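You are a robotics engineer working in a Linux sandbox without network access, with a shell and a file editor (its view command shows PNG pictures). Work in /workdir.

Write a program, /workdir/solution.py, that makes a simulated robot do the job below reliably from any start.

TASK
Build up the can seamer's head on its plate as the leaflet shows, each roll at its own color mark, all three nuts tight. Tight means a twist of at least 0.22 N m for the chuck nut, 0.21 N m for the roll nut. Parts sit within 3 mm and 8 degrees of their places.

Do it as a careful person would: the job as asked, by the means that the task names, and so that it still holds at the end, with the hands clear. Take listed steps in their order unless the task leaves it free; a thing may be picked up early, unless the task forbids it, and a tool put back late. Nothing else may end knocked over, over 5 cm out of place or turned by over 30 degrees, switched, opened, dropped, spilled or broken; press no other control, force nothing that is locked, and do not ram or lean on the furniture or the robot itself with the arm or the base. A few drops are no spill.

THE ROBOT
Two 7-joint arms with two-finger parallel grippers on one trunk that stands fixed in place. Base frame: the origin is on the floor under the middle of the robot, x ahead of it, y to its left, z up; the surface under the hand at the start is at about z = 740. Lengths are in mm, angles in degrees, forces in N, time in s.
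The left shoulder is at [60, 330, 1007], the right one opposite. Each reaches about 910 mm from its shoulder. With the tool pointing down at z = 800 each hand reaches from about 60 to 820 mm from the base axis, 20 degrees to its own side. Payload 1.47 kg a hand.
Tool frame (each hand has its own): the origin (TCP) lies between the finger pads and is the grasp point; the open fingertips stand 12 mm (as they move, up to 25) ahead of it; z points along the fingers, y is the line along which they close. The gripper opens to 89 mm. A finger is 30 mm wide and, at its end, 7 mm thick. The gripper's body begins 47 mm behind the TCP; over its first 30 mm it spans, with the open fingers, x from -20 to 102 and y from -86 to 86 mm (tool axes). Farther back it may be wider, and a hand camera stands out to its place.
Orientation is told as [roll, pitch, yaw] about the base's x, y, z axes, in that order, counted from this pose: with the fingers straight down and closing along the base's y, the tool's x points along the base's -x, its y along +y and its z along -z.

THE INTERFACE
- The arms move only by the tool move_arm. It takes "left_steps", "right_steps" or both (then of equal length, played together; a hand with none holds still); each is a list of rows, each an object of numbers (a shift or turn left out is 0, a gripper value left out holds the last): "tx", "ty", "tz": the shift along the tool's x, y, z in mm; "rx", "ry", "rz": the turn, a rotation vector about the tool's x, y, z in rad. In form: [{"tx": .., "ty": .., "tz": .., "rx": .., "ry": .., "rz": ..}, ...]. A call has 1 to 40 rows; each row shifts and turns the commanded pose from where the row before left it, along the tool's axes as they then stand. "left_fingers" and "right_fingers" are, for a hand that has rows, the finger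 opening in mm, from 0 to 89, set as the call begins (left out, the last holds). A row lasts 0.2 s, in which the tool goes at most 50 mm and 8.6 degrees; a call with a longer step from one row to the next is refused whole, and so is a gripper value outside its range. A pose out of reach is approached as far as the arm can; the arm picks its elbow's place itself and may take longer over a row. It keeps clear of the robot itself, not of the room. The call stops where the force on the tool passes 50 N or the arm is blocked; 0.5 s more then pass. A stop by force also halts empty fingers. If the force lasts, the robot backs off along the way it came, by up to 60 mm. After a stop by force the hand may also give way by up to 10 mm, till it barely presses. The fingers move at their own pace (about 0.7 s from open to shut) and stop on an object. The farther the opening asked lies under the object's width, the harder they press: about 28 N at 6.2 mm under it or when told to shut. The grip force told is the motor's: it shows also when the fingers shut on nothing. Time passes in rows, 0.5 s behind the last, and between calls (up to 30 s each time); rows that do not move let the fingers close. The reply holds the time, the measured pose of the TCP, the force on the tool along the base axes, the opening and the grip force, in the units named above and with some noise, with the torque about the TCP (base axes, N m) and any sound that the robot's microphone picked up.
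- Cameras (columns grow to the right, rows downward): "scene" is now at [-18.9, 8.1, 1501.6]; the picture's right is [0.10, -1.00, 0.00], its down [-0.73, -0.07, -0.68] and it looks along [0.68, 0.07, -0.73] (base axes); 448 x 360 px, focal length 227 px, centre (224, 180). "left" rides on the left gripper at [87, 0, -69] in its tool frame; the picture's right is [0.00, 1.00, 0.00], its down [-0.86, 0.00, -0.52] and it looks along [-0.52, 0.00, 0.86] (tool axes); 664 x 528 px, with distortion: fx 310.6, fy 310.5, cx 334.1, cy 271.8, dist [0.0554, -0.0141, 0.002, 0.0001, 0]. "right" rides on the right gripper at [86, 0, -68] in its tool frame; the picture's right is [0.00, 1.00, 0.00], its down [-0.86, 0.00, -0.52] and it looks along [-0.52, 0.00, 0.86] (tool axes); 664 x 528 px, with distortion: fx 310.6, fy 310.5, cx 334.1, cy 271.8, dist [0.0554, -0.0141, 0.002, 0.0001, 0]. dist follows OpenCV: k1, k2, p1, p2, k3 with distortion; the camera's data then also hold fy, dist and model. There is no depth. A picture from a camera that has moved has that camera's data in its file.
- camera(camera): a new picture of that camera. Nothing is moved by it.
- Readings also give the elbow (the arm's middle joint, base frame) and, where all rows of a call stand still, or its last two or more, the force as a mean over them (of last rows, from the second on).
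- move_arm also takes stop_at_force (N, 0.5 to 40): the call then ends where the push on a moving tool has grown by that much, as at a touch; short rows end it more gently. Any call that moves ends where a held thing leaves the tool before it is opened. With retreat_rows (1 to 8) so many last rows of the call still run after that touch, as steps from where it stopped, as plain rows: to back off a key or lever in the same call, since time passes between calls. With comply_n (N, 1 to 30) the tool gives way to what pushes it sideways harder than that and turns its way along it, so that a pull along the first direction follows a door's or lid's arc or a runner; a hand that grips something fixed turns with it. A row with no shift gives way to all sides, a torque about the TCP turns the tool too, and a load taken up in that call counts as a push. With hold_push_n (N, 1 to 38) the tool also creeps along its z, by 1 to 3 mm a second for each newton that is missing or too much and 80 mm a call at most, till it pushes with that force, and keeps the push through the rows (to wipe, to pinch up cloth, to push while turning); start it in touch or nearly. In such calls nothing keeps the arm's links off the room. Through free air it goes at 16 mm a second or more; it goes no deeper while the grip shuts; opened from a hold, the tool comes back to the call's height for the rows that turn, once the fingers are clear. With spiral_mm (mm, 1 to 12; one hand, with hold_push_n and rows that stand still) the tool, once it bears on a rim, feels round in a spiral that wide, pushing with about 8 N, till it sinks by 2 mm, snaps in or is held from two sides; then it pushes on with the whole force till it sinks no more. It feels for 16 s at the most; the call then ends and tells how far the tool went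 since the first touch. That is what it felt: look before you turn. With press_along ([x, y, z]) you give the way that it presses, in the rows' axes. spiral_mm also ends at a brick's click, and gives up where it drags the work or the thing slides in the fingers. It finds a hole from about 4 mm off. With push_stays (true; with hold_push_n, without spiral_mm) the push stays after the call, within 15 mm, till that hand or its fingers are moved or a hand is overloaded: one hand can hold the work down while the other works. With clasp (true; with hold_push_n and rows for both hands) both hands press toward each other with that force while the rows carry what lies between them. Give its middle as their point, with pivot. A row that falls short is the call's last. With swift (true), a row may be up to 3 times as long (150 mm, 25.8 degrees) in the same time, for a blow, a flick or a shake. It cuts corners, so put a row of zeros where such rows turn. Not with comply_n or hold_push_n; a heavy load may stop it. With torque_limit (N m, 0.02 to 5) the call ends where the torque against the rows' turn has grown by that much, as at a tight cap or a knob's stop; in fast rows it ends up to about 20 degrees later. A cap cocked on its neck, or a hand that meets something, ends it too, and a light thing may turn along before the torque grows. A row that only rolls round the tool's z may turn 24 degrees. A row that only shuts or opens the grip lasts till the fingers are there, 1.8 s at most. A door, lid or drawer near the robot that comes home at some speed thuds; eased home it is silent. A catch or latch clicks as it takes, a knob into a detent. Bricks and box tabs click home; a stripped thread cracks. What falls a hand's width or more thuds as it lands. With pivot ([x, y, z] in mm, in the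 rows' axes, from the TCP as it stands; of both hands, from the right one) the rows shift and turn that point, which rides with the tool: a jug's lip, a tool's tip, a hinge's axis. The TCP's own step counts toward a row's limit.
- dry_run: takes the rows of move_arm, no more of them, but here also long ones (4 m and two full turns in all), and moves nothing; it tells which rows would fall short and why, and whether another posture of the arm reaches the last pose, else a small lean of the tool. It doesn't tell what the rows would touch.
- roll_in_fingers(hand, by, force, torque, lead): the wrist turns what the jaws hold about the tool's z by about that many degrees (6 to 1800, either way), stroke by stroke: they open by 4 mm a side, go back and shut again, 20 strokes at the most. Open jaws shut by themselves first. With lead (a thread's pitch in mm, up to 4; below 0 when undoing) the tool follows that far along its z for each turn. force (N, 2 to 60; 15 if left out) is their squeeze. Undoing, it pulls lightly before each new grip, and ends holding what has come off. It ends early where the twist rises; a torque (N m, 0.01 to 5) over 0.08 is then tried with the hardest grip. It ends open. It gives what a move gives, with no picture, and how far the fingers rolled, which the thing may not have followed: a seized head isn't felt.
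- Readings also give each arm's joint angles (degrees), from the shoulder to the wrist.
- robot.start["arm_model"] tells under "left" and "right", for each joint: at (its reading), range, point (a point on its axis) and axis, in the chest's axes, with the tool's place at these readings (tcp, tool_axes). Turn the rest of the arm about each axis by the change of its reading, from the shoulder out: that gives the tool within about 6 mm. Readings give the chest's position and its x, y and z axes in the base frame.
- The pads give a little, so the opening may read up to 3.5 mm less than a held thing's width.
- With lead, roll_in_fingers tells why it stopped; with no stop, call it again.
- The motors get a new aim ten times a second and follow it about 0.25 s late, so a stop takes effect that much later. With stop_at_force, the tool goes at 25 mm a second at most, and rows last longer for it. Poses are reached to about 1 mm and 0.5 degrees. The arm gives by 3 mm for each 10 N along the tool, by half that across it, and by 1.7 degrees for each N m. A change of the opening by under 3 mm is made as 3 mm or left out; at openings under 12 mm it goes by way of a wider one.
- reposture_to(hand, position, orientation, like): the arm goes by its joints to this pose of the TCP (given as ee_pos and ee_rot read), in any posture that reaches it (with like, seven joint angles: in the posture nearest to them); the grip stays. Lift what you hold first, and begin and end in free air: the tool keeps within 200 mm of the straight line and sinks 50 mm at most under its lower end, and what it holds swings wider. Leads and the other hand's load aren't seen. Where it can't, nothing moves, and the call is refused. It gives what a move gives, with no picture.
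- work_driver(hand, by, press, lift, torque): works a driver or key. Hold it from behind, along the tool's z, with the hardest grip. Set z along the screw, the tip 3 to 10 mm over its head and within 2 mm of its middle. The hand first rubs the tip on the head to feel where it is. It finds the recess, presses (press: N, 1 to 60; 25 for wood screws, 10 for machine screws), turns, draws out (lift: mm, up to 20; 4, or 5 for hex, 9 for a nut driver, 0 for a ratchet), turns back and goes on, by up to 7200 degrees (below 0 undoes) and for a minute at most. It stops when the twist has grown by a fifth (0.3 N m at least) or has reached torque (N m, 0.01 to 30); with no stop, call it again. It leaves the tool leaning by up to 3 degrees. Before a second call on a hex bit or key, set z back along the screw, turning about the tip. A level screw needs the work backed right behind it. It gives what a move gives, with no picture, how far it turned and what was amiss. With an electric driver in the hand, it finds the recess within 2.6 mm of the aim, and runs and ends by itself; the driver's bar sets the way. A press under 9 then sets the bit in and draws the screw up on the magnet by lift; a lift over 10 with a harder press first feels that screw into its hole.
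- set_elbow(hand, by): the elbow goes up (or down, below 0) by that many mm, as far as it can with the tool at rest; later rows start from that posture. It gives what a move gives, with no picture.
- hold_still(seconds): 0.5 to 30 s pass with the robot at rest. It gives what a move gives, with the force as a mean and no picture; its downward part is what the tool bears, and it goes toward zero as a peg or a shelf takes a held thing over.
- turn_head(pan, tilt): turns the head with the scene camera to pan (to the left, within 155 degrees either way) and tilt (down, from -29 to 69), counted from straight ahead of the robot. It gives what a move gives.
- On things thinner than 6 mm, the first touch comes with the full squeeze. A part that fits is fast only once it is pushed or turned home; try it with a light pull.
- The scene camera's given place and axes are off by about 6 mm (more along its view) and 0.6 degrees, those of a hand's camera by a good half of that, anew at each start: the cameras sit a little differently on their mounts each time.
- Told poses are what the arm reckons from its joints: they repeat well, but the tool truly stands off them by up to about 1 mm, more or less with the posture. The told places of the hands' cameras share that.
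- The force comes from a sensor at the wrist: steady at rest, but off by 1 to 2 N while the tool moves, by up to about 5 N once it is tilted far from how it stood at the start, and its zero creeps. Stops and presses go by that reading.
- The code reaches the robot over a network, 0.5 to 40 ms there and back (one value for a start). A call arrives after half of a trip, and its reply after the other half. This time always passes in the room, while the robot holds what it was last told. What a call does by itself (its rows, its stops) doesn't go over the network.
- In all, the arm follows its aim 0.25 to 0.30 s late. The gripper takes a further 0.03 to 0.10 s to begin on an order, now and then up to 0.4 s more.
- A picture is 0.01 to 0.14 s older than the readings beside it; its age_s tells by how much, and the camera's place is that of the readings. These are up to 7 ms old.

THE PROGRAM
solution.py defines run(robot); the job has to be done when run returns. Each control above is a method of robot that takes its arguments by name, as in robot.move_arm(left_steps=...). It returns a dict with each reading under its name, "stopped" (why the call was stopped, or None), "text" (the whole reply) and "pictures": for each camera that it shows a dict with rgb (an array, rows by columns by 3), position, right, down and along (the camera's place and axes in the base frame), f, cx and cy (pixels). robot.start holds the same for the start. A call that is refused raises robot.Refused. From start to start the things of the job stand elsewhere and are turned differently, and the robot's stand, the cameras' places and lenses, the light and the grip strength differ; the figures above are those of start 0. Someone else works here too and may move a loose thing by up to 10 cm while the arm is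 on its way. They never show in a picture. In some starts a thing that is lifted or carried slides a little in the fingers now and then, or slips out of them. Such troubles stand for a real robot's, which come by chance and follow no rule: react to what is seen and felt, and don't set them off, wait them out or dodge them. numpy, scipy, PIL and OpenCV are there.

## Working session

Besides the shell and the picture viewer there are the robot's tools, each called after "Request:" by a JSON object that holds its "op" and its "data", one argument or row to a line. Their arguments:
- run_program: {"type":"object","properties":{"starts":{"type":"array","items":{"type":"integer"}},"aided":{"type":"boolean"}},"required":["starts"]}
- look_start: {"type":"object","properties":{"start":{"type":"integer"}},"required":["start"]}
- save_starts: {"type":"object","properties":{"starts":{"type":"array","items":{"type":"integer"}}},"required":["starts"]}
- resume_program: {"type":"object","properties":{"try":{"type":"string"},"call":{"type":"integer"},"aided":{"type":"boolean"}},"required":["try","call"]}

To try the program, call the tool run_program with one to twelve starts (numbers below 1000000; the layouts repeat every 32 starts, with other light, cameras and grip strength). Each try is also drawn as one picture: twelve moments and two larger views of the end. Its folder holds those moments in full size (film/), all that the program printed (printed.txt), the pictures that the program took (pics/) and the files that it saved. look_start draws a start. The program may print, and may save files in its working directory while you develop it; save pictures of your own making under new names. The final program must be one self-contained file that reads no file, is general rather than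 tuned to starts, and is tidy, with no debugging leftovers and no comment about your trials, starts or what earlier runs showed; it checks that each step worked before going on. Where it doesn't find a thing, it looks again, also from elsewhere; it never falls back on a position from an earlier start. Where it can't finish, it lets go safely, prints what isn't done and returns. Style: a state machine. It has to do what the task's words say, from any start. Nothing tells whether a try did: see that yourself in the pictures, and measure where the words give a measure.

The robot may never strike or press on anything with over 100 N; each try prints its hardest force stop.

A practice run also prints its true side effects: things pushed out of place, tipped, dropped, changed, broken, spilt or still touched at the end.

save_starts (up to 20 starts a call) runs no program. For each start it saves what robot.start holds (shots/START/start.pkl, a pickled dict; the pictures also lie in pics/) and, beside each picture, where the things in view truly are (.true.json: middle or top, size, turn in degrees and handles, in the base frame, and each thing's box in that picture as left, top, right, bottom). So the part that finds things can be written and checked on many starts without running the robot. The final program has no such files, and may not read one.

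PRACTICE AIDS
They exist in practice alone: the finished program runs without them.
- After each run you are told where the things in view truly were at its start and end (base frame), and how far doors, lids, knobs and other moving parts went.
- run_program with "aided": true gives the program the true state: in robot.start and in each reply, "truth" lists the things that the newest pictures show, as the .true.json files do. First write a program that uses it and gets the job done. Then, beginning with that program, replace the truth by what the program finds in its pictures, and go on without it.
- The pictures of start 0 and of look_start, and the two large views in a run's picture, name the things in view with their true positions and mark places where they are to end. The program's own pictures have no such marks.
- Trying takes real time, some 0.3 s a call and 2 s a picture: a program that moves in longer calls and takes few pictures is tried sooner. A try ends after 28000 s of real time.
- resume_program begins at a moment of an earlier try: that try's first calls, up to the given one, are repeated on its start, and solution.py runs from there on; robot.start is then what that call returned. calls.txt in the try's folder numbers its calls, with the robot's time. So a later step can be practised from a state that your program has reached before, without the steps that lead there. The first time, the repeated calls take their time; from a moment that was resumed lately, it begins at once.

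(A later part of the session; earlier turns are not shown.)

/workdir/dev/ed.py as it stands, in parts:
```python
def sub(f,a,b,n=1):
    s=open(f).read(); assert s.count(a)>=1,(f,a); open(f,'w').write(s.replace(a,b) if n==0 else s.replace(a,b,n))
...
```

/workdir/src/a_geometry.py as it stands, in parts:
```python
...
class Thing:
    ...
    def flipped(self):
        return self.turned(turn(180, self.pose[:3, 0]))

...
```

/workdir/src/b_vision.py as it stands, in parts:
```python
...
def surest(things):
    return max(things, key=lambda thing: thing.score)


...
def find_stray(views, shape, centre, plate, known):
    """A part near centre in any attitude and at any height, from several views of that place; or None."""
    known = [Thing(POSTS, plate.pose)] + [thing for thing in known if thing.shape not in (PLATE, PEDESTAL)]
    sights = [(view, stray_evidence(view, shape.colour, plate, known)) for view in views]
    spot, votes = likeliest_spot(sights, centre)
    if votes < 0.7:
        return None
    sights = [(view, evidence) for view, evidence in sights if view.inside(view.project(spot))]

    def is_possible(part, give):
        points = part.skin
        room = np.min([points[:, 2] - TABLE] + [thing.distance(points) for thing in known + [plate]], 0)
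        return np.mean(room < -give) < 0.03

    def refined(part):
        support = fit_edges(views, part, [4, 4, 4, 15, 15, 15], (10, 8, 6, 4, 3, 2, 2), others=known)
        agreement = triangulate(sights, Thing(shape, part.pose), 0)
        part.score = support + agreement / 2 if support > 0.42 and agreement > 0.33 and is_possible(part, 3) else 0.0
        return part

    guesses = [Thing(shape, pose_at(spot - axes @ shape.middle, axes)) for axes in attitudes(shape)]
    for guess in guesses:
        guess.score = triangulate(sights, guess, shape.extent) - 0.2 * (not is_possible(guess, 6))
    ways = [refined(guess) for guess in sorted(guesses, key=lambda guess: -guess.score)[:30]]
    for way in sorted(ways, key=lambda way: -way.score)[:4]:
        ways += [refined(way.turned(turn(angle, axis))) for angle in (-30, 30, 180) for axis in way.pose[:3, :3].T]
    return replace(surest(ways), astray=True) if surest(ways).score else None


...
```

```bash
cd /workdir; cat src/e_job.py
```

```text
# ------------------------------------------------------------- state machine

TIGHTEN_TO = 0.30      # N m, as far as the grip allows
TWIST_DOUBT = 0.025    # N m, of the wrist's reading
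SEATED = 3.0           # how far above its seat a part may seem to be
PATIENCE = 70          # states that one step may pass through


class State(Enum):
    SURVEY = auto()
    CHOOSE = auto()
    SEARCH = auto()
    APPROACH = auto()
    PICK = auto()
    SET_DOWN = auto()
    FIT = auto()
    CHECK = auto()
    TIGHTEN = auto()
    RECOVER = auto()
    FINISH = auto()
    END = auto()


class Job:
    """Each state is the method of that name; it does its work, checks it and returns the next state."""

    def __init__(self, robot):
        self.robot = robot
        self.arms = [Arm(robot, "left"), Arm(robot, "right")]
        self.arm = None            # the one at work; the other is parked
        self.leaflet = None
        self.todo, self.done = leaflet_steps(1), []
        self.loose = []            # parts believed to lie about
        self.upset = set()         # shapes of the parts that may have fallen over
        self.phantoms = []         # parts that were not there on a closer look
        self.grip = None
        self.on_post = None        # the present step's part, once it has been let go there
        self.last_place = None     # where the part that is wanted was last known to be
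        self.twist = None          # that the present nut has borne, once it has been turned
        self.effort = 0

    def run(self):
        state = State.SURVEY
        while state is not State.END:
            self.effort += 1
            if self.effort > PATIENCE:
                state = State.FINISH
            try:
                state = getattr(self, state.name.lower())()
            except (Dropped, Hindered, self.robot.Refused) as trouble:
                print(f"{state.name}: {trouble}")
                state = State.END if state is State.FINISH else State.RECOVER
        for step in self.todo:
            print(f"Not done: the {step.shape.name}" + (", screwed on tight" if step.pitch else ""))
        if not self.todo:
            print("The head is built up and its three nuts are tight.")

    # -- what is known of the table

    def fixtures(self, plate=None):
        plate = self.arm.plate if plate is None else plate
        things = [Thing(PLATE, plate), Thing(PEDESTAL, plate), self.leaflet]
        return things + [Thing(step.shape, step.pose(plate)) for step in self.done]

    def obstacles(self, but=None):
        return ([(thing, 6.0 if thing is self.leaflet else 0.0) for thing in self.fixtures()]
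                + [(part, 2.5) for part in self.loose if part is not but])

    def take_in(self, view):
        """Brings the list of loose parts up to date with a picture; returns the parts in it."""
        wanted = list(dict.fromkeys(step.shape for step in self.todo))
        fixtures = self.fixtures() + [other.hand for other in self.arms if other is not self.arm]
        fixtures += [self.arm.load] if self.arm.held else []
        seen = list(filter(None, [refind(view, part, fixtures) for part in self.loose if part.astray]))
        seen += [part for part in find_parts(view, wanted, self.upset, fixtures + seen)
                 if sum(part.apart(phantom) < 15 for phantom in self.phantoms) < 2]
        hidden = []
        for known in [part for part in self.loose if part.shape in wanted]:
            near = [part for part in seen if part.apart(known) < 20]
            for part in near:
                if part.shape.two_faced and part.pose[:3, 2] @ known.pose[:3, 2] < -0.5:
                    part.pose = part.flipped().pose
            if near:
                continue
            twin = refind(view, known, fixtures)
            if twin:
                seen.append(twin)
            elif not is_gone(view, known, fixtures + seen):
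                hidden.append(known)
        self.loose = seen + hidden
        return seen

    def take_in_stray(self, views, shape):
        """Looks under the hand for a part that may have come to rest anyhow; returns whether it is there."""
        others = [part for part in self.loose if part.shape is not shape]
        stray = find_stray(views, shape, self.arm.pose[:2, 3], Thing(PLATE, self.arm.plate), self.fixtures() + others)
        if stray:
            self.loose = [stray] + [part for part in self.loose if part in others or part.apart(stray) > 22]
        return stray is not None

    def use(self, arm):
        if self.arm and (self.arm is not arm or arm.is_contorted):
            self.park(self.arm)
        self.arm = arm

    def park(self, arm):
        y = arm.shoulder[1] if arm.plate is None else arm.plate[1, 3] + 420 * arm.sign
        aside = arm.facing(np.array([590, y, 1000]), np.clip(arm.winding, -130, 130))
        try:
            arm.travel(aside, None if arm.held else WIDE_OPEN)
        except Hindered:
            if np.linalg.norm(arm.pose[:3, 3] - aside[:3, 3]) > 150:
                raise
        arm.set_posture()

    def look_from(self, x, y, z, wrist, pitch=0.0):
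        arm = self.arm
        arm.travel(arm.within_reach(arm.facing(np.array([x, y, z]), wrist, pitch), 25), WIDE_OPEN)
        return arm.look()

    # -- survey

    def survey(self):
        """Finds the plate, its marks, the leaflet and the parts, and sets both hand cameras true."""
        self.arm = None
        for arm in self.arms:
            self.park(arm)
        picture = self.robot.camera(camera="scene")["pictures"]["scene"]
        plate = find_plate(View(picture, camera_pose(picture)), (620, 0), 330)
        votes, sights = 0, []
        for arm in self.arms:
            self.use(arm)
            plate, views = self.face_plate(plate)
            if plate is None:
                return State.FINISH
            self.calibrate(plate, views)
            votes += sum(gold_side(view, plate) for view in views)
            leaflet = find_leaflet(views[0], plate)
            if leaflet and (self.leaflet is None or leaflet.score > self.leaflet.score):
                self.leaflet = leaflet
            sights += views
        if not votes or self.leaflet is None:
            self.effort += PATIENCE // 3
            return State.SURVEY
        self.todo = leaflet_steps(np.sign(votes))
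        for view in sights:
            self.take_in(view)
        return State.CHOOSE

    def face_plate(self, guess):
        """Looks at the plate's front; without a guess, or if that is wrong, along the whole table."""
        spots = [guess.pose[:2, 3]] if guess else []
        for x, y in spots + [(640, 0), (640, 200 * self.arm.sign), (500, 0)]:
            view = self.look_from(x - 125, y + 30 * self.arm.sign, 1010, -145 * self.arm.sign, -20)
            plate = find_plate(view, (x, y), 220)
            if plate and fit_edges([view], plate, [10, 10, 0, 0, 0, 3], (10, 6, 4, 3, 2)) > 0.15:
                return plate, [view]
        return None, []

    def calibrate(self, plate, views):
        """Sees the plate from all round to fix its pose and the camera's mount, and feels its height."""
        arm, mount_slack = self.arm, [6, 6, 6, 0.6, 0.6, 0.6]
        x, y = plate.pose[:2, 3] - 30 * unit(plate.pose[:2, 3] - arm.shoulder[:2])
        for wrist, pitch in ((-140, -6), (-55, 0), (35, 6), (125, 0)):
            views.append(self.look_from(x, y, 945, wrist * arm.sign, pitch))
            fit_edges(views, plate, [6, 6, 0, 0, 0, 1], (14, 10, 6, 4), mount_slack=mount_slack)
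        corner = carry(plate.pose, [-46, 86 * arm.sign, 15 + tip_reach(0)])
        above = arm.at_level(tool_pose(corner, bearing(plate.pose[:, 0]) + 180), TRAVEL_LEVEL)
        arm.travel(above, 0)
        arm.glide(pose_at(corner, above[:3, :3]), pace=12)
        if not arm.feel_to(shifted(arm.aim, -23 * UP), 4, 0.8):
            raise Hindered("the plate is not where it seemed")
        error = carry(arm.pose, [0, 0, tip_reach(0)])[2] - PLATE_TOP
        if abs(error) > 8:
            raise Hindered("something is in the way on the plate")
        arm.height_error += error
        arm.aim = shifted(arm.aim, -error * UP)
        for view in views:
            view.lower(error)
        for x, aside, pitch in ((630, 300, -10), (490, 260, 0)):
            views.append(self.look_from(x, plate.pose[1, 3] + aside * arm.sign, 1000, 130 * arm.sign, pitch))
        if fit_edges(views, plate, [3, 3, 0, 0, 0, 1], (8, 6, 4, 3, 2, 2, 1.5), mount_slack=mount_slack) < 0.4:
            raise Hindered("the plate's pictures don't agree")
        arm.mount, arm.plate = views[0].mount, plate.pose

    # -- fetching a part

    def choose(self):
        """Picks the part and the grip for the next step."""
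        if not self.todo:
            return State.FINISH
        step = self.todo[0]
        parts = [part for part in self.loose if part.shape is step.shape]
        if not parts:
            return State.SEARCH
        fixed = self.obstacles()[:len(self.fixtures())]
        neighbours = [part for part in self.loose if part not in parts and part.apart(parts[0]) < 130]
        # Where no proper grip fits, a rough one may; else a neighbour has to make room.
        for plan, candidates in ((partial(plan_grip, step=step, mounted=fixed), parts), (plan_rough_grip, parts),
                                 (plan_grip, sorted(neighbours, key=parts[0].apart)[:1])):
            grips = [plan(self.arms, part, self.obstacles(part)) for part in candidates]
            self.grip = min(grips, key=lambda grip: grip.cost, default=Grip(np.inf))
            if self.grip.arm:
                return State.APPROACH
        self.last_place = parts[0].middle
        self.loose = [part for part in self.loose if part not in parts]
        return State.SEARCH

    def search(self):
        """Looks over the table from many places, beginning where the part was last known to be."""
        shape, middle = self.todo[0].shape, self.arm.plate[:3, 3]
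        start = middle if self.last_place is None else self.last_place
        spots = [start] + sorted((middle + [x, y, 0] for x in (-190, 30) for y in (-340, -120, 120, 340)),
                                 key=lambda spot: np.linalg.norm(spot - start))
        self.effort += 5
        for x, y, _ in spots:
            self.use(self.arms[0] if y > middle[1] / 2 else self.arms[1])
            x, y = np.clip(x, 440, 760), np.clip(y, middle[1] - 380, middle[1] + 380)
            views, found = [], False
            for wrist in sorted((-120, 0, 120), key=lambda wrist: abs(wrist - self.arm.winding)):
                views.append(self.look_from(x, y, 960, wrist))
                found |= any(part.shape is shape for part in self.take_in(views[-1]))
                if found and shape not in self.upset:
                    return State.CHOOSE
            if (shape in self.upset and self.take_in_stray(views, shape)) or found:
                return State.CHOOSE
        self.upset.add(shape)
        return State.SEARCH

    def approach(self):
        """Goes over the part and makes sure that it, and the room round it, are still there."""
        grip = self.grip
        self.use(grip.arm)
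        arm, tool = self.arm, grip.part.pose @ grip.tool
        above = arm.at_level(tool, LOOK_LEVEL)
        if clearance(carry(above, hand_skin(WIDE_OPEN)), self.obstacles(grip.part)) < 10:
            above = arm.within_reach(arm.at_level(tool, TRAVEL_LEVEL), 2)
        arm.travel(above, WIDE_OPEN)
        known, self.last_place = grip.part, grip.part.middle
        seen = [part for part in self.take_in(arm.look()) if part.shape is known.shape and part.apart(known) < 8]
        if not seen:
            self.loose = [part for part in self.loose if part is not known]
            self.phantoms.append(known)
            return State.CHOOSE
        part, tool = seen[0], shifted(tool, seen[0].middle - known.middle)
        grip.part, grip.tool = part, inverse(part.pose) @ tool
        spun = wrapped(bearing(part.pose[:, 0]) - bearing(known.pose[:, 0]), part.shape.period or 1)
        turned = max(abs(spun), angle_between(part.pose[:3, 2], known.pose[:3, 2])) > 10
        blocked = np.isinf(pose_cost(arm, tool, grip.girth + grip.play, self.obstacles(part)))
        return State.CHOOSE if turned or blocked else State.PICK

    def pick(self):
        """Comes down round the part, shuts the fingers, checks the width and lifts."""
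        arm, grip, part = self.arm, self.grip, self.grip.part
        tool = part.pose @ grip.tool
        arm.glide(shifted(tool, (arm.aim[2, 3] - tool[2, 3]) * UP), fingers=grip.girth + grip.play)
        if arm.feel_to(tool, 8, 4):
            if arm.pose[2, 3] > tool[2, 3] + 2.5:
                arm.failures.append(tool)
                raise Hindered("the fingers met something on the way down")
            arm.move([shifted(arm.aim, 2 * UP)])
        arm.set_fingers(0)
        width = float(arm.read("gripper_width"))
        if not -grip.doubt < width - grip.girth < 2.5:
            arm.set_fingers(grip.girth + grip.play)
            arm.failures.append(tool)
            raise Hindered(f"the fingers missed the {part.shape.name}")
        self.loose = [other for other in self.loose if other is not part]
        held = Thing(part.shape, inverse(arm.pose) @ part.pose)
        arm.held = Thing(part.shape, shifted(held.pose, held.middle * [0, -1, 0]))
        arm.girth = min(grip.girth, width + 4)
        self.on_post, self.twist = None, None
        arm.rise()
        return State.FIT if grip.direct else State.SET_DOWN

    def see_load(self, view):
        """Measures how the part sits in the fingers; returns whether that could be told."""
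        arm, load = self.arm, self.arm.load
        found = fit_held(view, load, arm.pose[:3, :3], self.fixtures()) > 0.35
        if found:
            arm.held = Thing(load.shape, inverse(arm.pose) @ load.pose)
        return found

    def set_down(self):
        """Puts the part on a free spot, as near to upright as the hand can turn it, to be taken afresh."""
        arm = self.arm
        place = self.todo[0].pose(arm.plate)[:3, 3]
        taker = max(self.arms, key=lambda other: other.slack(other.facing(place, 0)))
        for _ in range(4):
            tool = plan_set_down(arm, taker, self.obstacles())
            if tool is None:
                tool = self.grip.part.pose @ self.grip.tool   # back to where it came from
                break
            arm.travel(arm.at_level(tool, TRAVEL_LEVEL))
            tilt, view = arm.load.tilt, arm.look()
            self.see_load(view)
            self.take_in(view)
            tool = arm.at_level(tool, TABLE + 1.5)
            room = clearance(carry(tool, arm.held.skin), self.obstacles())
            if abs(arm.load.tilt - tilt) < 6 and room > 8 and np.isfinite(best_release(arm, [tool], self.obstacles())[1]):
                break
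        arm.travel(arm.at_level(tool, TRAVEL_LEVEL))
        arm.feel_to(shifted(tool, 8 * UP), 6, 4) or arm.feel_to(shifted(tool, -7 * UP), 4, 1.2)
        self.loose.insert(0, arm.load.settled())
        arm.let_go(APPROACH_PLAY[0])
        arm.rise()
        return State.CHOOSE

    # -- mounting it

    def see_plate(self, view, part):
        """The plate's pose as it shows in one picture, past a part."""
        plate = Thing(PLATE, self.arm.plate)
        fit_edges([view], plate, [1, 1, 0, 0, 0, 0.2], (4, 3, 2, 2), others=self.fixtures()[2:] + [part])
        return plate.pose

    def fit(self):
        """Lines the part up over its post by eye, then lowers it by feel."""
        arm, step = self.arm, self.todo[0]
        seats = [step.pose(arm.plate) @ pose_at([0, 0, 0], turn(spin)) for spin in alike_turns(step.shape)]
        for _ in range(4):
            tool, cost = best_release(arm, [seat @ inverse(arm.held.pose) for seat in seats], self.obstacles())
            if np.isinf(cost):
                return State.SET_DOWN
            seat, above = inverse(arm.plate) @ tool @ arm.held.pose, arm.at_level(tool, TRAVEL_LEVEL)
            arm.travel(above)
            view = arm.look()
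            if not self.see_load(view):
                return State.SET_DOWN
            tool = self.see_plate(view, arm.load) @ seat @ inverse(arm.held.pose)
            if (gap(tool, above) < 3 and angle_between(tool[:3, 2], above[:3, 2]) < 3
                    and np.isfinite(best_release(arm, [tool], self.obstacles())[1])):
                break
        else:
            return State.SET_DOWN
        rim = step.post - step.seat
        arm.glide(shifted(tool, (arm.aim[2, 3] - tool[2, 3]) * UP), shifted(tool, (rim + 5) * UP), pace=10)
        self.lower(tool, step.ledge - step.seat - 3.5)
        if arm.pose[2, 3] - tool[2, 3] > rim - 3.5:
            arm.rise()
            self.effort += 2
            return State.FIT if self.effort % 3 else State.SET_DOWN
        self.on_post = arm.load
        arm.let_go(RELEASE_PLAY)
        return State.CHECK

    def lower(self, tool, near_enough):
        """Lowers the held part toward a tool pose, feeling round where it catches on the way."""
        arm = self.arm
        for presses_left in (2, 1, 0):
            arm.feel_to(shifted(arm.aim, (tool[2, 3] - 1.5 - arm.aim[2, 3]) * UP), 8, 2)
            if arm.pose[2, 3] - tool[2, 3] < near_enough or not presses_left:
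                return
            arm.press_down([arm.aim] * 3, 12, spiral_mm=3)
            if arm.held.shape.period and arm.pose[2, 3] - tool[2, 3] > near_enough:
                twists = [pose_at([0, 0, 0], turn(angle)) for angle in (2, 4, 6, 4, 2, 0, -2, -4, -6, -4, -2, 0)]
                arm.press_down([arm.load.pose @ twist @ inverse(arm.held.pose) for twist in twists], 10, comply_n=3)

    def see_post(self):
        """The present step's part as it sits on its post, or None."""
        arm, step = self.arm, self.todo[0]
        arm.rise()
        arm.set_fingers(WIDE_OPEN)
        for attempt in range(3):
            if attempt:
                wrist = arm.winding
                view = self.look_from(*step.pose(arm.plate)[:2, 3], 900, wrist + (100 if wrist < 40 else -190))
            else:
                view = arm.look()
            seat = step.pose(self.see_plate(view, Thing(step.shape, step.pose(arm.plate))))
            part = fit_on_post(view, step.shape, seat, step.post - step.seat, self.fixtures())
            if part:
                return part
        return None

    def check(self):
        """Sees whether the part that was let go is on its seat, or for a nut on its thread; else takes it off."""
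        step, part = self.todo[0], self.see_post()
        self.on_post = part
        if part is None:
            self.last_place = step.pose(self.arm.plate)[:3, 3]
            self.upset.add(step.shape)
            return State.SEARCH
        height = part.pose[2, 3] - PLATE_TOP
        seated = height < step.seat + SEATED
        if seated and (not step.pitch or (self.twist or 0) > step.twist + TWIST_DOUBT):
            return self.step_done()
        if seated and self.twist is None:
            # Only a nut that is the wrong way up slides past its thread.
            part = part.flipped()
            self.upset.add(step.shape)
        elif step.pitch and height < step.post - 2:
            return State.TIGHTEN
        self.grip = plan_grip([self.arm], part, self.obstacles(), step, self.obstacles())
        if self.grip.arm is None:
            return State.FINISH
        self.arm.travel(self.arm.at_level(part.pose @ self.grip.tool, TRAVEL_LEVEL))
        return State.PICK

    def step_done(self):
        self.done.append(self.todo.pop(0))
        self.on_post, self.last_place, self.twist, self.effort = None, None, None, 0
        self.phantoms.clear()
        for arm in self.arms:
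            arm.failures.clear()
        return State.CHOOSE

    def tighten(self):
        """Runs the nut down its thread; it is done once it is on its seat and holds against the twist."""
        step, nut = self.todo[0], self.on_post
        self.use(max(self.arms, key=lambda arm: min(40, arm.slack(arm.facing(nut.pose[:3, 3], 0))) + (arm is self.arm)))
        arm = self.arm
        place = pose_at([*step.pose(arm.plate)[:2, 3], nut.pose[2, 3]])
        grips = [place @ grip_on(step.shape, arm.heading(place[:3, 3]) + 180, lean) for lean in range(5)]
        tool = next((grip for grip in grips if arm.slack(grip) > 5), grips[-1])
        arm.travel(arm.within_reach(arm.at_level(tool, TRAVEL_LEVEL), 2), step.shape.girth + 12)
        if arm.feel_to(tool, 8, 3):
            raise Hindered("the fingers met something on the way to the nut")
        self.twist, left = 0.0, nut.pose[2, 3] - PLATE_TOP - step.seat
        arm.note(self.robot.roll_in_fingers(hand=arm.side, by=360 * float(np.clip(left / step.pitch + 1.5, 1.5, 5)),
                                            force=15, torque=step.twist + 0.05, lead=step.pitch))
        if left < SEATED:
            self.twist = self.feel_twist(step.shape)
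        return State.CHECK

    def feel_twist(self, shape):
        """Turns the nut on, a degree at a time, in the hardest grip; returns the most twist that it bore."""
        arm, twist = self.arm, 0.0
        idle = arm.read("wrist_torque")[2]
        arm.set_fingers(0)
        for _ in range(15):
            arm.move([arm.aim @ pose_at([0, 0, 0], turn(angle)) for angle in (0.5, 1.0)])
            twist = max(twist, arm.read("wrist_torque")[2] - idle)
            if twist > TIGHTEN_TO:
                break
        arm.set_fingers(shape.girth + 12)
        return twist

    # -- after trouble, and the end

    def recover(self):
        """Gets clear after a drop or a stopped move and takes the work up again."""
        arm = self.arm
        if arm is None or self.leaflet is None or any(other.plate is None for other in self.arms):
            self.effort += PATIENCE // 4
            return State.SURVEY
        if arm.held and arm.is_empty():
            self.upset.add(arm.held.shape)
            if gap(arm.pose, self.todo[0].pose(arm.plate)) < 40:
                self.on_post = arm.load
            self.last_place, arm.held = arm.pose[:3, 3], None
        arm.rise()
        if len(arm.failures) > 2 or arm.is_contorted:
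            self.park(arm)
        if arm.held:
            return State.SET_DOWN
        if self.on_post:
            return State.CHECK
        self.robot.hold_still(seconds=2)
        self.take_in(self.look_from(*arm.pose[:2, 3], 940, np.clip(arm.winding, -140, 140)))
        return State.CHOOSE

    def finish(self):
        """Puts down what is still held and takes the hands clear."""
        if self.arm and self.arm.held:
            self.set_down()
        if self.arm:
            self.park(self.arm)
        return State.END


def run(robot):
    Job(robot).run()
```

```bash
cd /workdir; cat src/z_debug.py; cat dev/build.sh dev/show.sh dev/inject2.py dev/inject.py dev/t27.py dev/ed.py; cat /tmp/base27.txt | tail -20
```

```text
# ---- practice only
import pickle as _pk, time as _tm, traceback as _tb, sys as _sys
_L=open('debug.txt','w'); _T={'truth':None,'clock':0,'n':0,'job':None,'pic':0}; _REC=[]
np.set_printoptions(precision=2,suppress=True,linewidth=250)
def _log(*a): print(*a,file=_L,flush=True)
class _Spy:
    def __init__(s,r): s.r=r; s.start=r.start; s.Refused=r.Refused
    def __getattr__(s,name):
        def call(**k):
            out=getattr(s.r,name)(**k); _T['n']+=1; _T['clock']=out.get('clock',_T['clock'])
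            if out.get('truth'): _T['truth']=out['truth']
            _REC.append((name,k,{a:b for a,b in out.items() if a!='pictures'}))
            if name=='camera':
                _T['pic']=_T['n']; t=[(x['name'],x['centre'],x['tilt'],x['yaw']) for x in out.get('truth') or [] if x.get('tilt',0)>3 and x['name']!='leaflet']
                if t: _log('  TILTED',t)
                return out
            if name=='hold_still': return out
            h=k.get('hand') or ('left' if 'left_steps' in k else 'right'); fr=_sys._getframe(1); who=[]
            while fr and len(who)<3: who.append(fr.f_code.co_name); fr=fr.f_back
            _log('    #%d t%.0f'%(_T['n'],_T['clock']),'<'.join(w for w in who if w not in('move','w')),h[0],{a:(len(b) if 'steps' in a else b) for a,b in k.items() if a not in('hand','press_along')},out[h+'_ee_pos'],out[h+'_ee_rot'],'w',out[h+'_gripper_width'],'F',out[h+'_wrist_force'],'T',out[h+'_wrist_torque'],'J',np.round(out[h+'_joint angles']).astype(int).tolist(),(out['stopped'] or '').replace('; the commanded pose now lies on the row\'s line, as far along as the tool got','').replace('the force on the tool changed by as much as was asked','TOUCH'),{a:b for a,b in out.items() if not a.startswith(('left_','right_','chest','head')) and 'allow a turn' not in a and 'stopped in' not in a and a not in('text','pictures','stopped','clock','truth')} or '')
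            return out
        return call
def _wrap(name):
    f=getattr(Job,name)
    def w(self):
        _log('%s %s #%d t%.0f'%(name.upper(),self.todo[0].shape.name if self.todo else '',_T['n'],_T['clock']))
        try: return f(self)
        except Exception as e: _log('  !!',type(e).__name__,e); raise
        finally:
            if name=='choose' and self.grip and self.grip.arm and self.todo: g=self.grip; _log('  grip',g.arm.side,g.part.shape.name,g.part.pose[:3,3],'cost %.0f'%g.cost,angles_of(g.part.pose@g.tool),g.direct,'ROUGH %.0f'%g.girth if g.doubt!=4 else '')
            if name=='survey': [_log('  cal',a.side,'herr %.2f'%a.height_error,a.mount,a.plate is not None and (a.plate[:2,3],round(bearing(a.plate[:,0]),2))) for a in self.arms]; _log('  loose',len(self.loose),[(p.shape.name,p.pose[:2,3].round().tolist()) for p in self.loose])
    setattr(Job,name,w)
for _s in State:
    if _s is not State.END: _wrap(_s.name.lower())
_FITS=[]
def _keep(kind,view,things,others): _FITS.append((kind,_T['pic'],view.told,view.mount,[(b.shape.name,b.pose,m,2*abs(b.shape.solids[3].centre[1])-7) for b,m in view.blockers],[(t.shape.name,t.pose) for t in things],[(t.shape.name,t.pose) for t in others]))
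_fh=fit_held
def fit_held(view,part,axes,others):
    p0=part.pose; s=_fh(view,part,axes,others); d=(part.pose[:3,3]-p0[:3,3])@axes; r=np.degrees(Rotation.from_matrix(part.pose[:3,:3]@p0[:3,:3].T).as_rotvec())@axes
    _log('  held #%d sup %.2f'%(_T['pic'],s),d,r); _keep('held',view,[part,Thing(part.shape,p0)],others); return s
_fp=fit_on_post
def fit_on_post(view,shape,seat,travel,others):
    p=_fp(view,shape,seat,travel,others); q=p or Thing(shape,seat); _log('  post #%d sup %.2f'%(_T['pic'],q.score),q.pose[:3,3]-seat[:3,3]); _keep('post',view,[q,Thing(shape,seat)],others); return p
_fe=fit_edges
def fit_edges(views,thing,*a,**k):
    p0=thing.pose; s=_fe(views,thing,*a,**k)
    if thing.shape is PLATE and 'others' in k: _log('  plate sup %.2f'%s,(thing.pose-p0)[:2,3]); _keep('plate',views[0],[thing],k['others'])
    return s
_fd=find_parts
def find_parts(view,shapes,tumbled,fixtures):
    ps=_fd(view,shapes,tumbled,fixtures); _log('  seen #%d'%_T['pic'],[(p.shape.name,*p.middle[:2].round().astype(int).tolist(),*([('T%d'%round(p.tilt),round(bearing(p.pose[:,2])))] if p.rest else []),round(float(p.score),2)) for p in ps]); _keep('parts',view,ps,fixtures); return ps
_fs=find_stray
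def find_stray(*a):
    p=_fs(*a); _log('  stray',p and (p.shape.name,p.middle.round(),round(p.tilt),round(p.score,2))); return p
_tt=Job.feel_twist
def _tw(self,shape): t=_tt(self,shape); _log('  twist %.3f'%t); return t
Job.feel_twist=_tw
def run(robot):
    j=Job(_Spy(robot))
    try: j.run()
    except Exception: _log(_tb.format_exc()); print(_tb.format_exc()[-700:])
    _pk.dump((_REC,_FITS),open('rec.pkl','wb')); print('calls',_T['n'],'t',_T['clock'])
#!/bin/sh
cd /workdir
if [ "$1" = final ]; then cat src/[a-y]_*.py > solution.py; else cat src/[a-z]_*.py > solution.py; fi
python -c "import ast;ast.parse(open('/workdir/solution.py').read())" && wc -l solution.py
#!/bin/sh
# compact log
sed 's/ J \[[^]]*\]//; s/_steps//; s/_fingers/_f/; s/stop_at_force/saf/' $1/debug.txt | cut -c1-${2:-220}

# ---- practice only: drops made on purpose near and over the plate, to try the recovery
import random as _rn
_pick=Job.pick; _hit=set(); _R=_rn.Random()
def _inj(self):
    nxt=_pick(self); arm=self.arm; k=len(self.done)
    if k in _hit or nxt is not State.FIT: return nxt
    _hit.add(k)
    if _R.random()>INJECT_P: return nxt
    place=self.todo[0].pose(arm.plate)[:3,3]; way=unit((arm.pose[:3,3]-place)*[1,1,0])
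    spot=place+way*_R.uniform(5,90)
    _log('INJECT',arm.held.shape.name,(spot-arm.plate[:3,3])[:2].round())
    arm.travel(arm.within_reach(arm.at_level(arm.facing(spot,np.clip(arm.winding,-130,130),angles_of(arm.pose)[1]),TRAVEL_LEVEL),10))
    held=arm.held; arm.held=None; arm.set_fingers(arm.girth+25); arm.set_fingers(0); arm.held=held
    raise Dropped('injected')
Job.pick=_inj

# ---- practice only: drops made on purpose, to try the recovery
import random as _rn
_pick=Job.pick; _hit=set(); _R=_rn.Random()
def _inj(self):
    nxt=_pick(self); arm=self.arm; k=len(self.done)
    if k in _hit or _R.random()>INJECT_P or self.grip.part.rest: return nxt
    _hit.add(k); tool=plan_set_down(arm,arm,self.obstacles())
    if tool is None: return nxt
    _log('INJECT',arm.held.shape.name)
    arm.travel(arm.at_level(arm.facing(tool[:3,3],_R.uniform(-30,30),_R.uniform(*INJECT_PITCH)),TRAVEL_LEVEL))
    arm.glide(shifted(arm.aim,-_R.uniform(20,50)*UP))
    held=arm.held; arm.held=None; arm.set_fingers(arm.girth+25); arm.set_fingers(0); arm.held=held
    raise Dropped('injected')
Job.pick=_inj
# upright regression: every recorded parts picture against the truth
from lib import *
from collections import defaultdict
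from multiprocessing import Pool
def one(run):
    R,F=load(run); out=[]
    for e in [e for e in F if e.kind=='parts']:
        tr=[t for t in e.reply.get('truth') or [] if t['name'] in NAME]
        if any(t.get('tilt',0)>20 for t in tr): continue
        v=view(e); done=[o.shape for o in e.others]; t0=time.time()
        ps=find_parts(v,PARTS,dict.fromkeys(PARTS,TUM),e.others); dt=time.time()-t0
        T=[t for t in truths(tr) if t.pose[2,3]<745]
        for t in T:
            d=np.linalg.norm(t.middle-v.eye); P=t.skin
            clear=v.inside(v.project(P),10).all() and free_sight(v,P-v.eye,v.blockers+[(o,3) for o in e.others+[x for x in T if x is not t]]).all()
            m=[p for p in ps if p.apart(t)<15]
            if clear and d<480: out.append((t.shape.name,'near' if d<230 else 'far','miss' if not m else 'ok' if m[0].shape is t.shape and not m[0].rest else 'wrong',gap(m[0].pose,t.pose) if m else 0,run,e.n,m and (m[0].shape.name,m[0].rest)))
        for p in ps:
            if all(p.apart(t)>15 for t in T): out.append((p.shape.name,'near' if np.linalg.norm(p.middle-v.eye)<230 else 'far','ghost',0,run,e.n,(p.middle.round(),p.rest,round(p.score,2))))
        out.append(('time','','ok',dt,run,e.n,0))
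    return out
TUM=int(sys.argv[1])
if __name__=='__main__':
    with Pool(2) as p: out=sum(p.map(one,sys.argv[2:],1),[])
    D=defaultdict(list)
    for o in out: D[o[:2]].append(o)
    for k,L in sorted(D.items()): print('%-14s %-4s'%k,{r:sum(o[2]==r for o in L) for r in('ok','miss','wrong','ghost')},'err',np.percentile([o[3] for o in L if o[2]=='ok'] or [0],[50,99]))
    for o in [o for o in out if o[2] in('wrong','ghost')][:25]: print(o)
def sub(f,a,b,n=1):
    s=open(f).read(); assert s.count(a)>=1,(f,a); open(f,'w').write(s.replace(a,b) if n==0 else s.replace(a,b,n))
def between(f,a,b,new):
    s=open(f).read(); i=s.index(a); j=s.index(b,i) if b else len(s); open(f,'w').write(s[:i]+new+s[j:])
G,V,M,P,J,Z=['/workdir/src/'+f for f in('a_geometry.py','b_vision.py','c_motion.py','d_plan.py','e_job.py','z_debug.py')]
blue roll      far  {'ok': 18, 'miss': 0, 'wrong': 0, 'ghost': 0} err [0.97 2.54]
blue roll      near {'ok': 8, 'miss': 0, 'wrong': 0, 'ghost': 0} err [0.7  1.92]
bushing        far  {'ok': 60, 'miss': 0, 'wrong': 0, 'ghost': 0} err [1.23 2.3 ]
bushing        near {'ok': 21, 'miss': 0, 'wrong': 0, 'ghost': 0} err [0.77 1.86]
chuck nut      far  {'ok': 34, 'miss': 0, 'wrong': 0, 'ghost': 0} err [0.73 3.62]
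chuck nut      near {'ok': 7, 'miss': 0, 'wrong': 0, 'ghost': 0} err [0.46 1.1 ]
chuck spacer   far  {'ok': 27, 'miss': 2, 'wrong': 0, 'ghost': 0} err [0.84 2.21]
chuck spacer   near {'ok': 6, 'miss': 0, 'wrong': 0, 'ghost': 0} err [0.57 1.43]
gold roll      far  {'ok': 40, 'miss': 0, 'wrong': 0, 'ghost': 0} err [1.01 3.26]
gold roll      near {'ok': 11, 'miss': 0, 'wrong': 0, 'ghost': 0} err [0.71 1.8 ]
roll arm       far  {'ok': 38, 'miss': 0, 'wrong': 0, 'ghost': 0} err [1.05 2.54]
roll arm       near {'ok': 13, 'miss': 0, 'wrong': 0, 'ghost': 0} err [0.92 1.31]
roll nut       far  {'ok': 72, 'miss': 0, 'wrong': 0, 'ghost': 0} err [1.26 3.34]
roll nut       near {'ok': 26, 'miss': 0, 'wrong': 0, 'ghost': 0} err [0.58 2.14]
seaming chuck  far  {'ok': 33, 'miss': 0, 'wrong': 0, 'ghost': 0} err [0.99 2.84]
seaming chuck  near {'ok': 8, 'miss': 0, 'wrong': 0, 'ghost': 0} err [0.7  1.31]
thrust collar  far  {'ok': 79, 'miss': 0, 'wrong': 0, 'ghost': 0} err [0.82 2.64]
thrust collar  near {'ok': 18, 'miss': 0, 'wrong': 0, 'ghost': 0} err [0.74 1.63]
time                {'ok': 186, 'miss': 0, 'wrong': 0, 'ghost': 0} err [0.56 1.49]
```

```bash
cd /workdir/dev; python - <<'E'
from ed import *
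sub(V,'''    return replace(surest(ways), astray=True) if surest(ways).score else None
''','''    best = surest(ways)
    if best.score < 0.64:
        return None
    return replace(best.flipped() if shape.two_faced and best.tilt > 90 else best, astray=True)
''')
E
sed -i 's/dict.fromkeys(PARTS,TUM)/(set(PARTS) if TUM else set())/' t27.py; ./build.sh; ls ../runs | tail -40; cat lib.py | head -60
```

```text
1704 solution.py
016_start41
016_start42
016_start43
016_start9
017_start64
017_start71
017_start72
017_start75
018_start64
018_start66
018_start67
018_start68
018_start69
018_start70
018_start71
018_start73
019_start43
019_start44
019_start45
019_start46
019_start47
019_start76
019_start77
019_start78
019_start79
019_start96
019_start97
019_start98
020_start100
020_start101
020_start102
020_start103
020_start104
020_start105
020_start106
020_start107
020_start108
020_start109
020_start110
020_start99
import glob,json,os,sys,time,types
_src=''.join(open(f).read() for f in sorted(glob.glob('/workdir/src/[a-y]_*.py')))
open('/workdir/dev/main.py','w').write(_src)
from main import *
import main
R0=np.diag([-1.,1,-1])
def pic(f):
    f=f.replace('.png',''); d=json.load(open(f+'.json')); d['rgb']=cv2.imread(f+'.png')[:,:,::-1].copy(); return d
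def tour(st):
    D=f'/workdir/runs/007_start{st}/'; L=[json.loads(l) for l in open(D+'log.jsonl')]
    fs=[f for f in sorted(glob.glob(D+'pics/*.png')) if '/000_' not in f]; out={'left':[],'right':[]}
    for f,l in zip(fs,L):
        T=pose_at(l['pos'],Rotation.from_euler('xyz',l['rot'],degrees=True).as_matrix()@R0)
        d=pic(f); v=View(d,camera_pose(d),blockers=[(Thing(hand_shape(89),T),2.5)]); v.tool=T; v.truth=l['truth']; v.f=f; out[l['h']].append(v)
    d=pic(D+'pics/000_scene'); out['scene']=View(d,camera_pose(d)); return out
TOURS=[1,2,4,6,7,8,10,11,12,13]
def draw(v,things,half=None,n=400,others=(),C=None):
    th=things[0]; C=carry(th.pose,[0,0,th.shape.height/3]) if C is None else C; c=v.project(C)
    h=(half or th.shape.solids[0].half[:2].max()*1.35+12)*310/np.linalg.norm(v.eye-C); s=n/(2*h)
    M=np.array([[-s,0,n/2+s*c[0]],[0,-s,n/2+s*c[1]]]); im=cv2.warpAffine(v.image,M,(n,n),flags=cv2.INTER_CUBIC)
    im=(255*(np.clip(im,0,255)/255)**.75).astype(np.uint8)
    for th in things:
        P,_=th.edges(v.eye,max(1.5,4*np.linalg.norm(v.eye-C)/310),v.blockers+[(o,0) for o in list(others)+things if o is not th])
        for a in v.project(carry(th.pose,P)): cv2.circle(im,tuple((M@[*a,1]*16).astype(int).tolist()),14,(0,255,255),-1,cv2.LINE_AA,4)
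    return im
def sheet(ims,cols,f='/workdir/pics/a.png'):
    ims=list(ims)
    while len(ims)%cols: ims.append(ims[0]*0)
    cv2.imwrite(f,np.vstack([np.hstack(ims[i:i+cols]) for i in range(0,len(ims),cols)])[:,:,::-1])
np.set_printoptions(precision=2,suppress=True,linewidth=200)
NAME={'chuck spacer':SPACER,'seaming chuck':CHUCK,'chuck nut':CHUCK_NUT,'roll arm':ARM,'bronze bushing':BUSHING,'gold seaming roll':GOLD_ROLL,'blue seaming roll':BLUE_ROLL,'thrust collar':COLLAR,'roll nut':ROLL_NUT}
import pickle
def truths(ts):
    out=[]
    for t in ts:
        if t['name'] in NAME:
            s=NAME[t['name']]; p=pose_at([*t['centre'][:2],t['foot_top_z'][0]],turn(t['yaw']+90))
            if not any(gap(p,o.pose)<3 and o.shape is s for o in out): out.append(Thing(s,p))
    return out
def caltour(st):
    t=tour(st); cal=pickle.load(open('/workdir/dev/cal2.pkl','rb'))
    if st==6: t['right']=t['right'][1:]
    for h in('left','right'):
        for v in t[h]: v.told=v.tool@cal[st,h][2]; v.remount(cal[st,h][0])
    ts=[x for h in('left','right') for v in t[h] for x in (v.truth or [])]
    lf=[x for x in ts if x['name']=='leaflet'][0]; R=turn(lf['yaw']+90)
    t['leaflet']=Thing(LEAFLET,pose_at([*(np.array(lf['centre'])-R[:,0]*96.5)[:2],740],R@turn(LEAFLET_LEAN,[0,1,0])))
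    t['parts']=truths(ts); t['plate']=Thing(PLATE,cal[st,'left'][1]); return t
SH={s.name:s for s in (*PARTS,PLATE,PEDESTAL,LEAFLET)}
def load(run):
    D='/workdir/runs/'+run+'/'; R,F=pickle.load(open(D+'rec.pkl','rb'))
    fs=[f for f in sorted(glob.glob(D+'pics/*.png'),key=lambda f:int(f.split('/')[-1].split('_')[0])) if '/000_' not in f]
    ns=[i+1 for i,r in enumerate(R) if r[0]=='camera']; files=dict(zip(ns,fs)); out=[]
    eyes={n:np.array(json.load(open(f[:-4]+'.json'))['position']) for n,f in files.items()}
    for kind,n,told,mount,bl,things,others in F:
        if np.linalg.norm(eyes[n]-told[:3,3])>9: n=min((k for k in eyes if k<=n),key=lambda k:np.linalg.norm(eyes[k]-told[:3,3]))
        out.append(types.SimpleNamespace(kind=kind,n=n,f=files[n],told=told,mount=mount,run=run,reply=R[n-1][2],side=R[n-1][1]['camera'],
            blockers=[(Thing(hand_shape(round(w)),p),m) for _,p,m,w in bl],things=[Thing(SH[s],p) for s,p in things],
            others=[Thing(SH[s] if s in SH else hand_shape(89),p) for s,p in others]))
    return R,out
```

```bash
cd /workdir/dev; timeout 550 python t27.py 0 019_start43 019_start44 019_start76 019_start96 019_start97 019_start45 2>&1 | cut -c1-200
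```

```text
blue roll      far  {'ok': 25, 'miss': 0, 'wrong': 0, 'ghost': 0} err [1.07 3.05]
blue roll      near {'ok': 11, 'miss': 0, 'wrong': 0, 'ghost': 0} err [0.98 1.59]
bushing        far  {'ok': 93, 'miss': 0, 'wrong': 0, 'ghost': 0} err [1.01 2.59]
bushing        near {'ok': 22, 'miss': 0, 'wrong': 0, 'ghost': 0} err [1.01 2.21]
chuck nut      far  {'ok': 33, 'miss': 0, 'wrong': 0, 'ghost': 0} err [1.03 2.01]
chuck nut      near {'ok': 8, 'miss': 0, 'wrong': 0, 'ghost': 0} err [0.58 0.97]
chuck spacer   far  {'ok': 45, 'miss': 0, 'wrong': 0, 'ghost': 0} err [0.88 2.51]
chuck spacer   near {'ok': 6, 'miss': 0, 'wrong': 0, 'ghost': 0} err [1.07 1.87]
gold roll      far  {'ok': 45, 'miss': 0, 'wrong': 0, 'ghost': 0} err [1.42 2.86]
gold roll      near {'ok': 10, 'miss': 0, 'wrong': 0, 'ghost': 0} err [0.68 0.92]
roll arm       far  {'ok': 37, 'miss': 0, 'wrong': 0, 'ghost': 0} err [1.24 2.49]
roll arm       near {'ok': 15, 'miss': 0, 'wrong': 0, 'ghost': 0} err [1.11 1.91]
roll nut       far  {'ok': 70, 'miss': 0, 'wrong': 1, 'ghost': 0} err [1.02 2.75]
roll nut       near {'ok': 24, 'miss': 0, 'wrong': 0, 'ghost': 0} err [0.58 1.87]
seaming chuck  far  {'ok': 24, 'miss': 0, 'wrong': 0, 'ghost': 0} err [0.92 2.12]
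seaming chuck  near {'ok': 6, 'miss': 0, 'wrong': 0, 'ghost': 0} err [0.62 1.46]
thrust collar  far  {'ok': 95, 'miss': 0, 'wrong': 0, 'ghost': 0} err [0.91 2.97]
thrust collar  near {'ok': 27, 'miss': 0, 'wrong': 0, 'ghost': 0} err [0.67 1.99]
time                {'ok': 195, 'miss': 0, 'wrong': 0, 'ghost': 0} err [1.26 3.17]
('roll nut', 'far', 'wrong', np.float64(13.449171497199897), '019_start45', 121, ('thrust collar', 0))
```

```bash
cd /workdir/dev; cat t35.py strayset.py inj_sum.py
```

```text
from strayset import *
from multiprocessing import Pool
def all_cases():
    out=[]
    for run,es,shape in cases(sorted(os.path.basename(r) for r in glob.glob('/workdir/runs/02[0-9]_*'))): out.append((run,es,shape))
    for run in sorted(os.path.basename(r) for r in glob.glob('/workdir/runs/018_*')):
        R,F=load(run); P={e.n:e for e in F if e.kind=='parts'}; ns=[]
        for l in open('/workdir/runs/'+run+'/debug.txt'):
            if l.startswith('  seen'): ns.append(int(re.search(r'#(\d+)',l)[1]))
            if l.startswith('DROP'): out.append((run,[P[n] for n in ns[-3:]],SH[re.match(r'DROP \d+ (.*?) \[',l)[1]]))
    return out
C=all_cases()
def one(i):
    run,es,shape=C[i]; vs=[view(e) for e in es]; fx=es[0].others; T=truth_of(es,shape)
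    up=[t for t in truths([t for t in T if t['tilt']<3 and abs(t['foot_top_z'][0]-740)<2])]
    centre=np.mean([v.eye for v in vs],0); t0=time.time()
    p=find_stray(vs,shape,centre,fx[0],fx+up); dt=time.time()-t0
    tr=[t for t in T if NAME[t['name']] is shape and not any(o.shape is shape and np.linalg.norm(o.pose[:2,3]-t['centre'][:2])<4 and t['tilt']<3 for o in fx+up) and np.abs(np.array(t['centre'][:2])-centre[:2]).max()<150 and t['centre'][2]>700]
    s='%2d %s %-14s %2.0fs truth %s'%(i,run,shape.name,dt,[(t['centre'],t['tilt']) for t in tr])
    im=None
    if p:
        c=carry(p.pose,[0,0,shape.height/2]); s+=' found %s T%d %.2f %s'%(c.round(),p.tilt,p.score,np.array(getattr(p,'dbg',0)))
        if tr: s+=' ERR %.0f'%min(np.linalg.norm(c-t['centre']) for t in tr)
        im=draw(vs[1],[p],half=70,n=220,C=c); cv2.putText(im,str(i),(3,16),0,.6,(255,255,0),2)
    return s,im,p and p.pose
if __name__=='__main__':
    with Pool(2) as p: out=p.map(one,[int(a) for a in sys.argv[1:]] or range(len(C)),1)
    print('\n'.join(o[0] for o in out)); sheet([o[1] for o in out if o[1] is not None],7)
    if len(sys.argv)==1: pickle.dump([o[2] for o in out],open('/tmp/t35.pkl','wb'))
from lib import *
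import re
def cases(runs):
    """first three search views after each injected drop: (run, entries, shape)"""
    out=[]
    for run in runs:
        R,F=load(run); P={e.n:e for e in F if e.kind=='parts'}; armed=False; cur=None
        for l in open('/workdir/runs/'+run+'/debug.txt'):
            if l.startswith('INJECT'): armed=True
            elif l.startswith('SEARCH') and armed: cur=(SH[re.match(r'SEARCH (.*) #',l)[1]],[])
            elif re.match('[A-Z]',l): cur=None
            elif cur and l.startswith('  seen'):
                cur[1].append(P[int(re.search(r'#(\d+)',l)[1])])
                if len(cur[1])==3: out.append((run,cur[1],cur[0])); cur=None; armed=False
    return out
def truth_of(es,shape):
    T={}
    for e in es:
        for t in e.reply.get('truth') or []:
            if t['name'] in NAME: T[t['name'],*np.round(np.array(t['centre'])/3)]=t
    return list(T.values())
if __name__=='__main__':
    ims=[]
    for run,es,shape in cases(sorted(os.path.basename(r) for r in glob.glob('/workdir/runs/020_*'))):
        ts=[t for t in truth_of(es,shape) if NAME[t['name']] is shape]
        print(run,shape.name,[e.n for e in es],[(t['centre'],t.get('tilt')) for t in ts])
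        ts=[t for t in ts if t['centre'][2]>700 and (t.get('tilt',0)>3 or t['centre'][2]>775)]
        if ts:
            t=max(ts,key=lambda t:t.get('tilt',0))
            ims+=[draw(view(e),[Thing(COLLAR,pose_at([0,0,0]))],half=85,n=300,C=np.array(t['centre'])) for e in es]
    sheet(ims,6)
import sys,re
for run in sys.argv[1:]:
    print('==',run); line=''; last=None
    for l in open(run+'/debug.txt'):
        if l.startswith('INJECT'): print(line); line=l.strip()+': '; last=None
        elif l.startswith('  TILTED') and line:
            t=[(a[0][:12],a[2]) for a in eval(l[9:]) if a[1][2]<800]
            if t and t!=last: line+=str(t)+' '; last=t
        elif re.match('[A-Z_]+ ',l) and line:
            line+={'SET_DOWN':'D','SEARCH':'S','CHOOSE':'','APPROACH':'a','PICK':'p','FIT':'F','CHECK':'c','TIGHTEN':'T','RECOVER':'R'}.get(l.split()[0],l.split()[0])
        elif l.startswith('  !!'): line+='!('+l[5:].strip()[9:40]+')'
        elif l.startswith('  twist'): line+='('+l.split()[1]+')'
    print(line)
```

```bash
cd /workdir; cp -r src /tmp/src_v5; dev/build.sh; (echo 'INJECT_P=0.25'; cat dev/inject2.py) >> solution.py
```

```text
1704 solution.py
```

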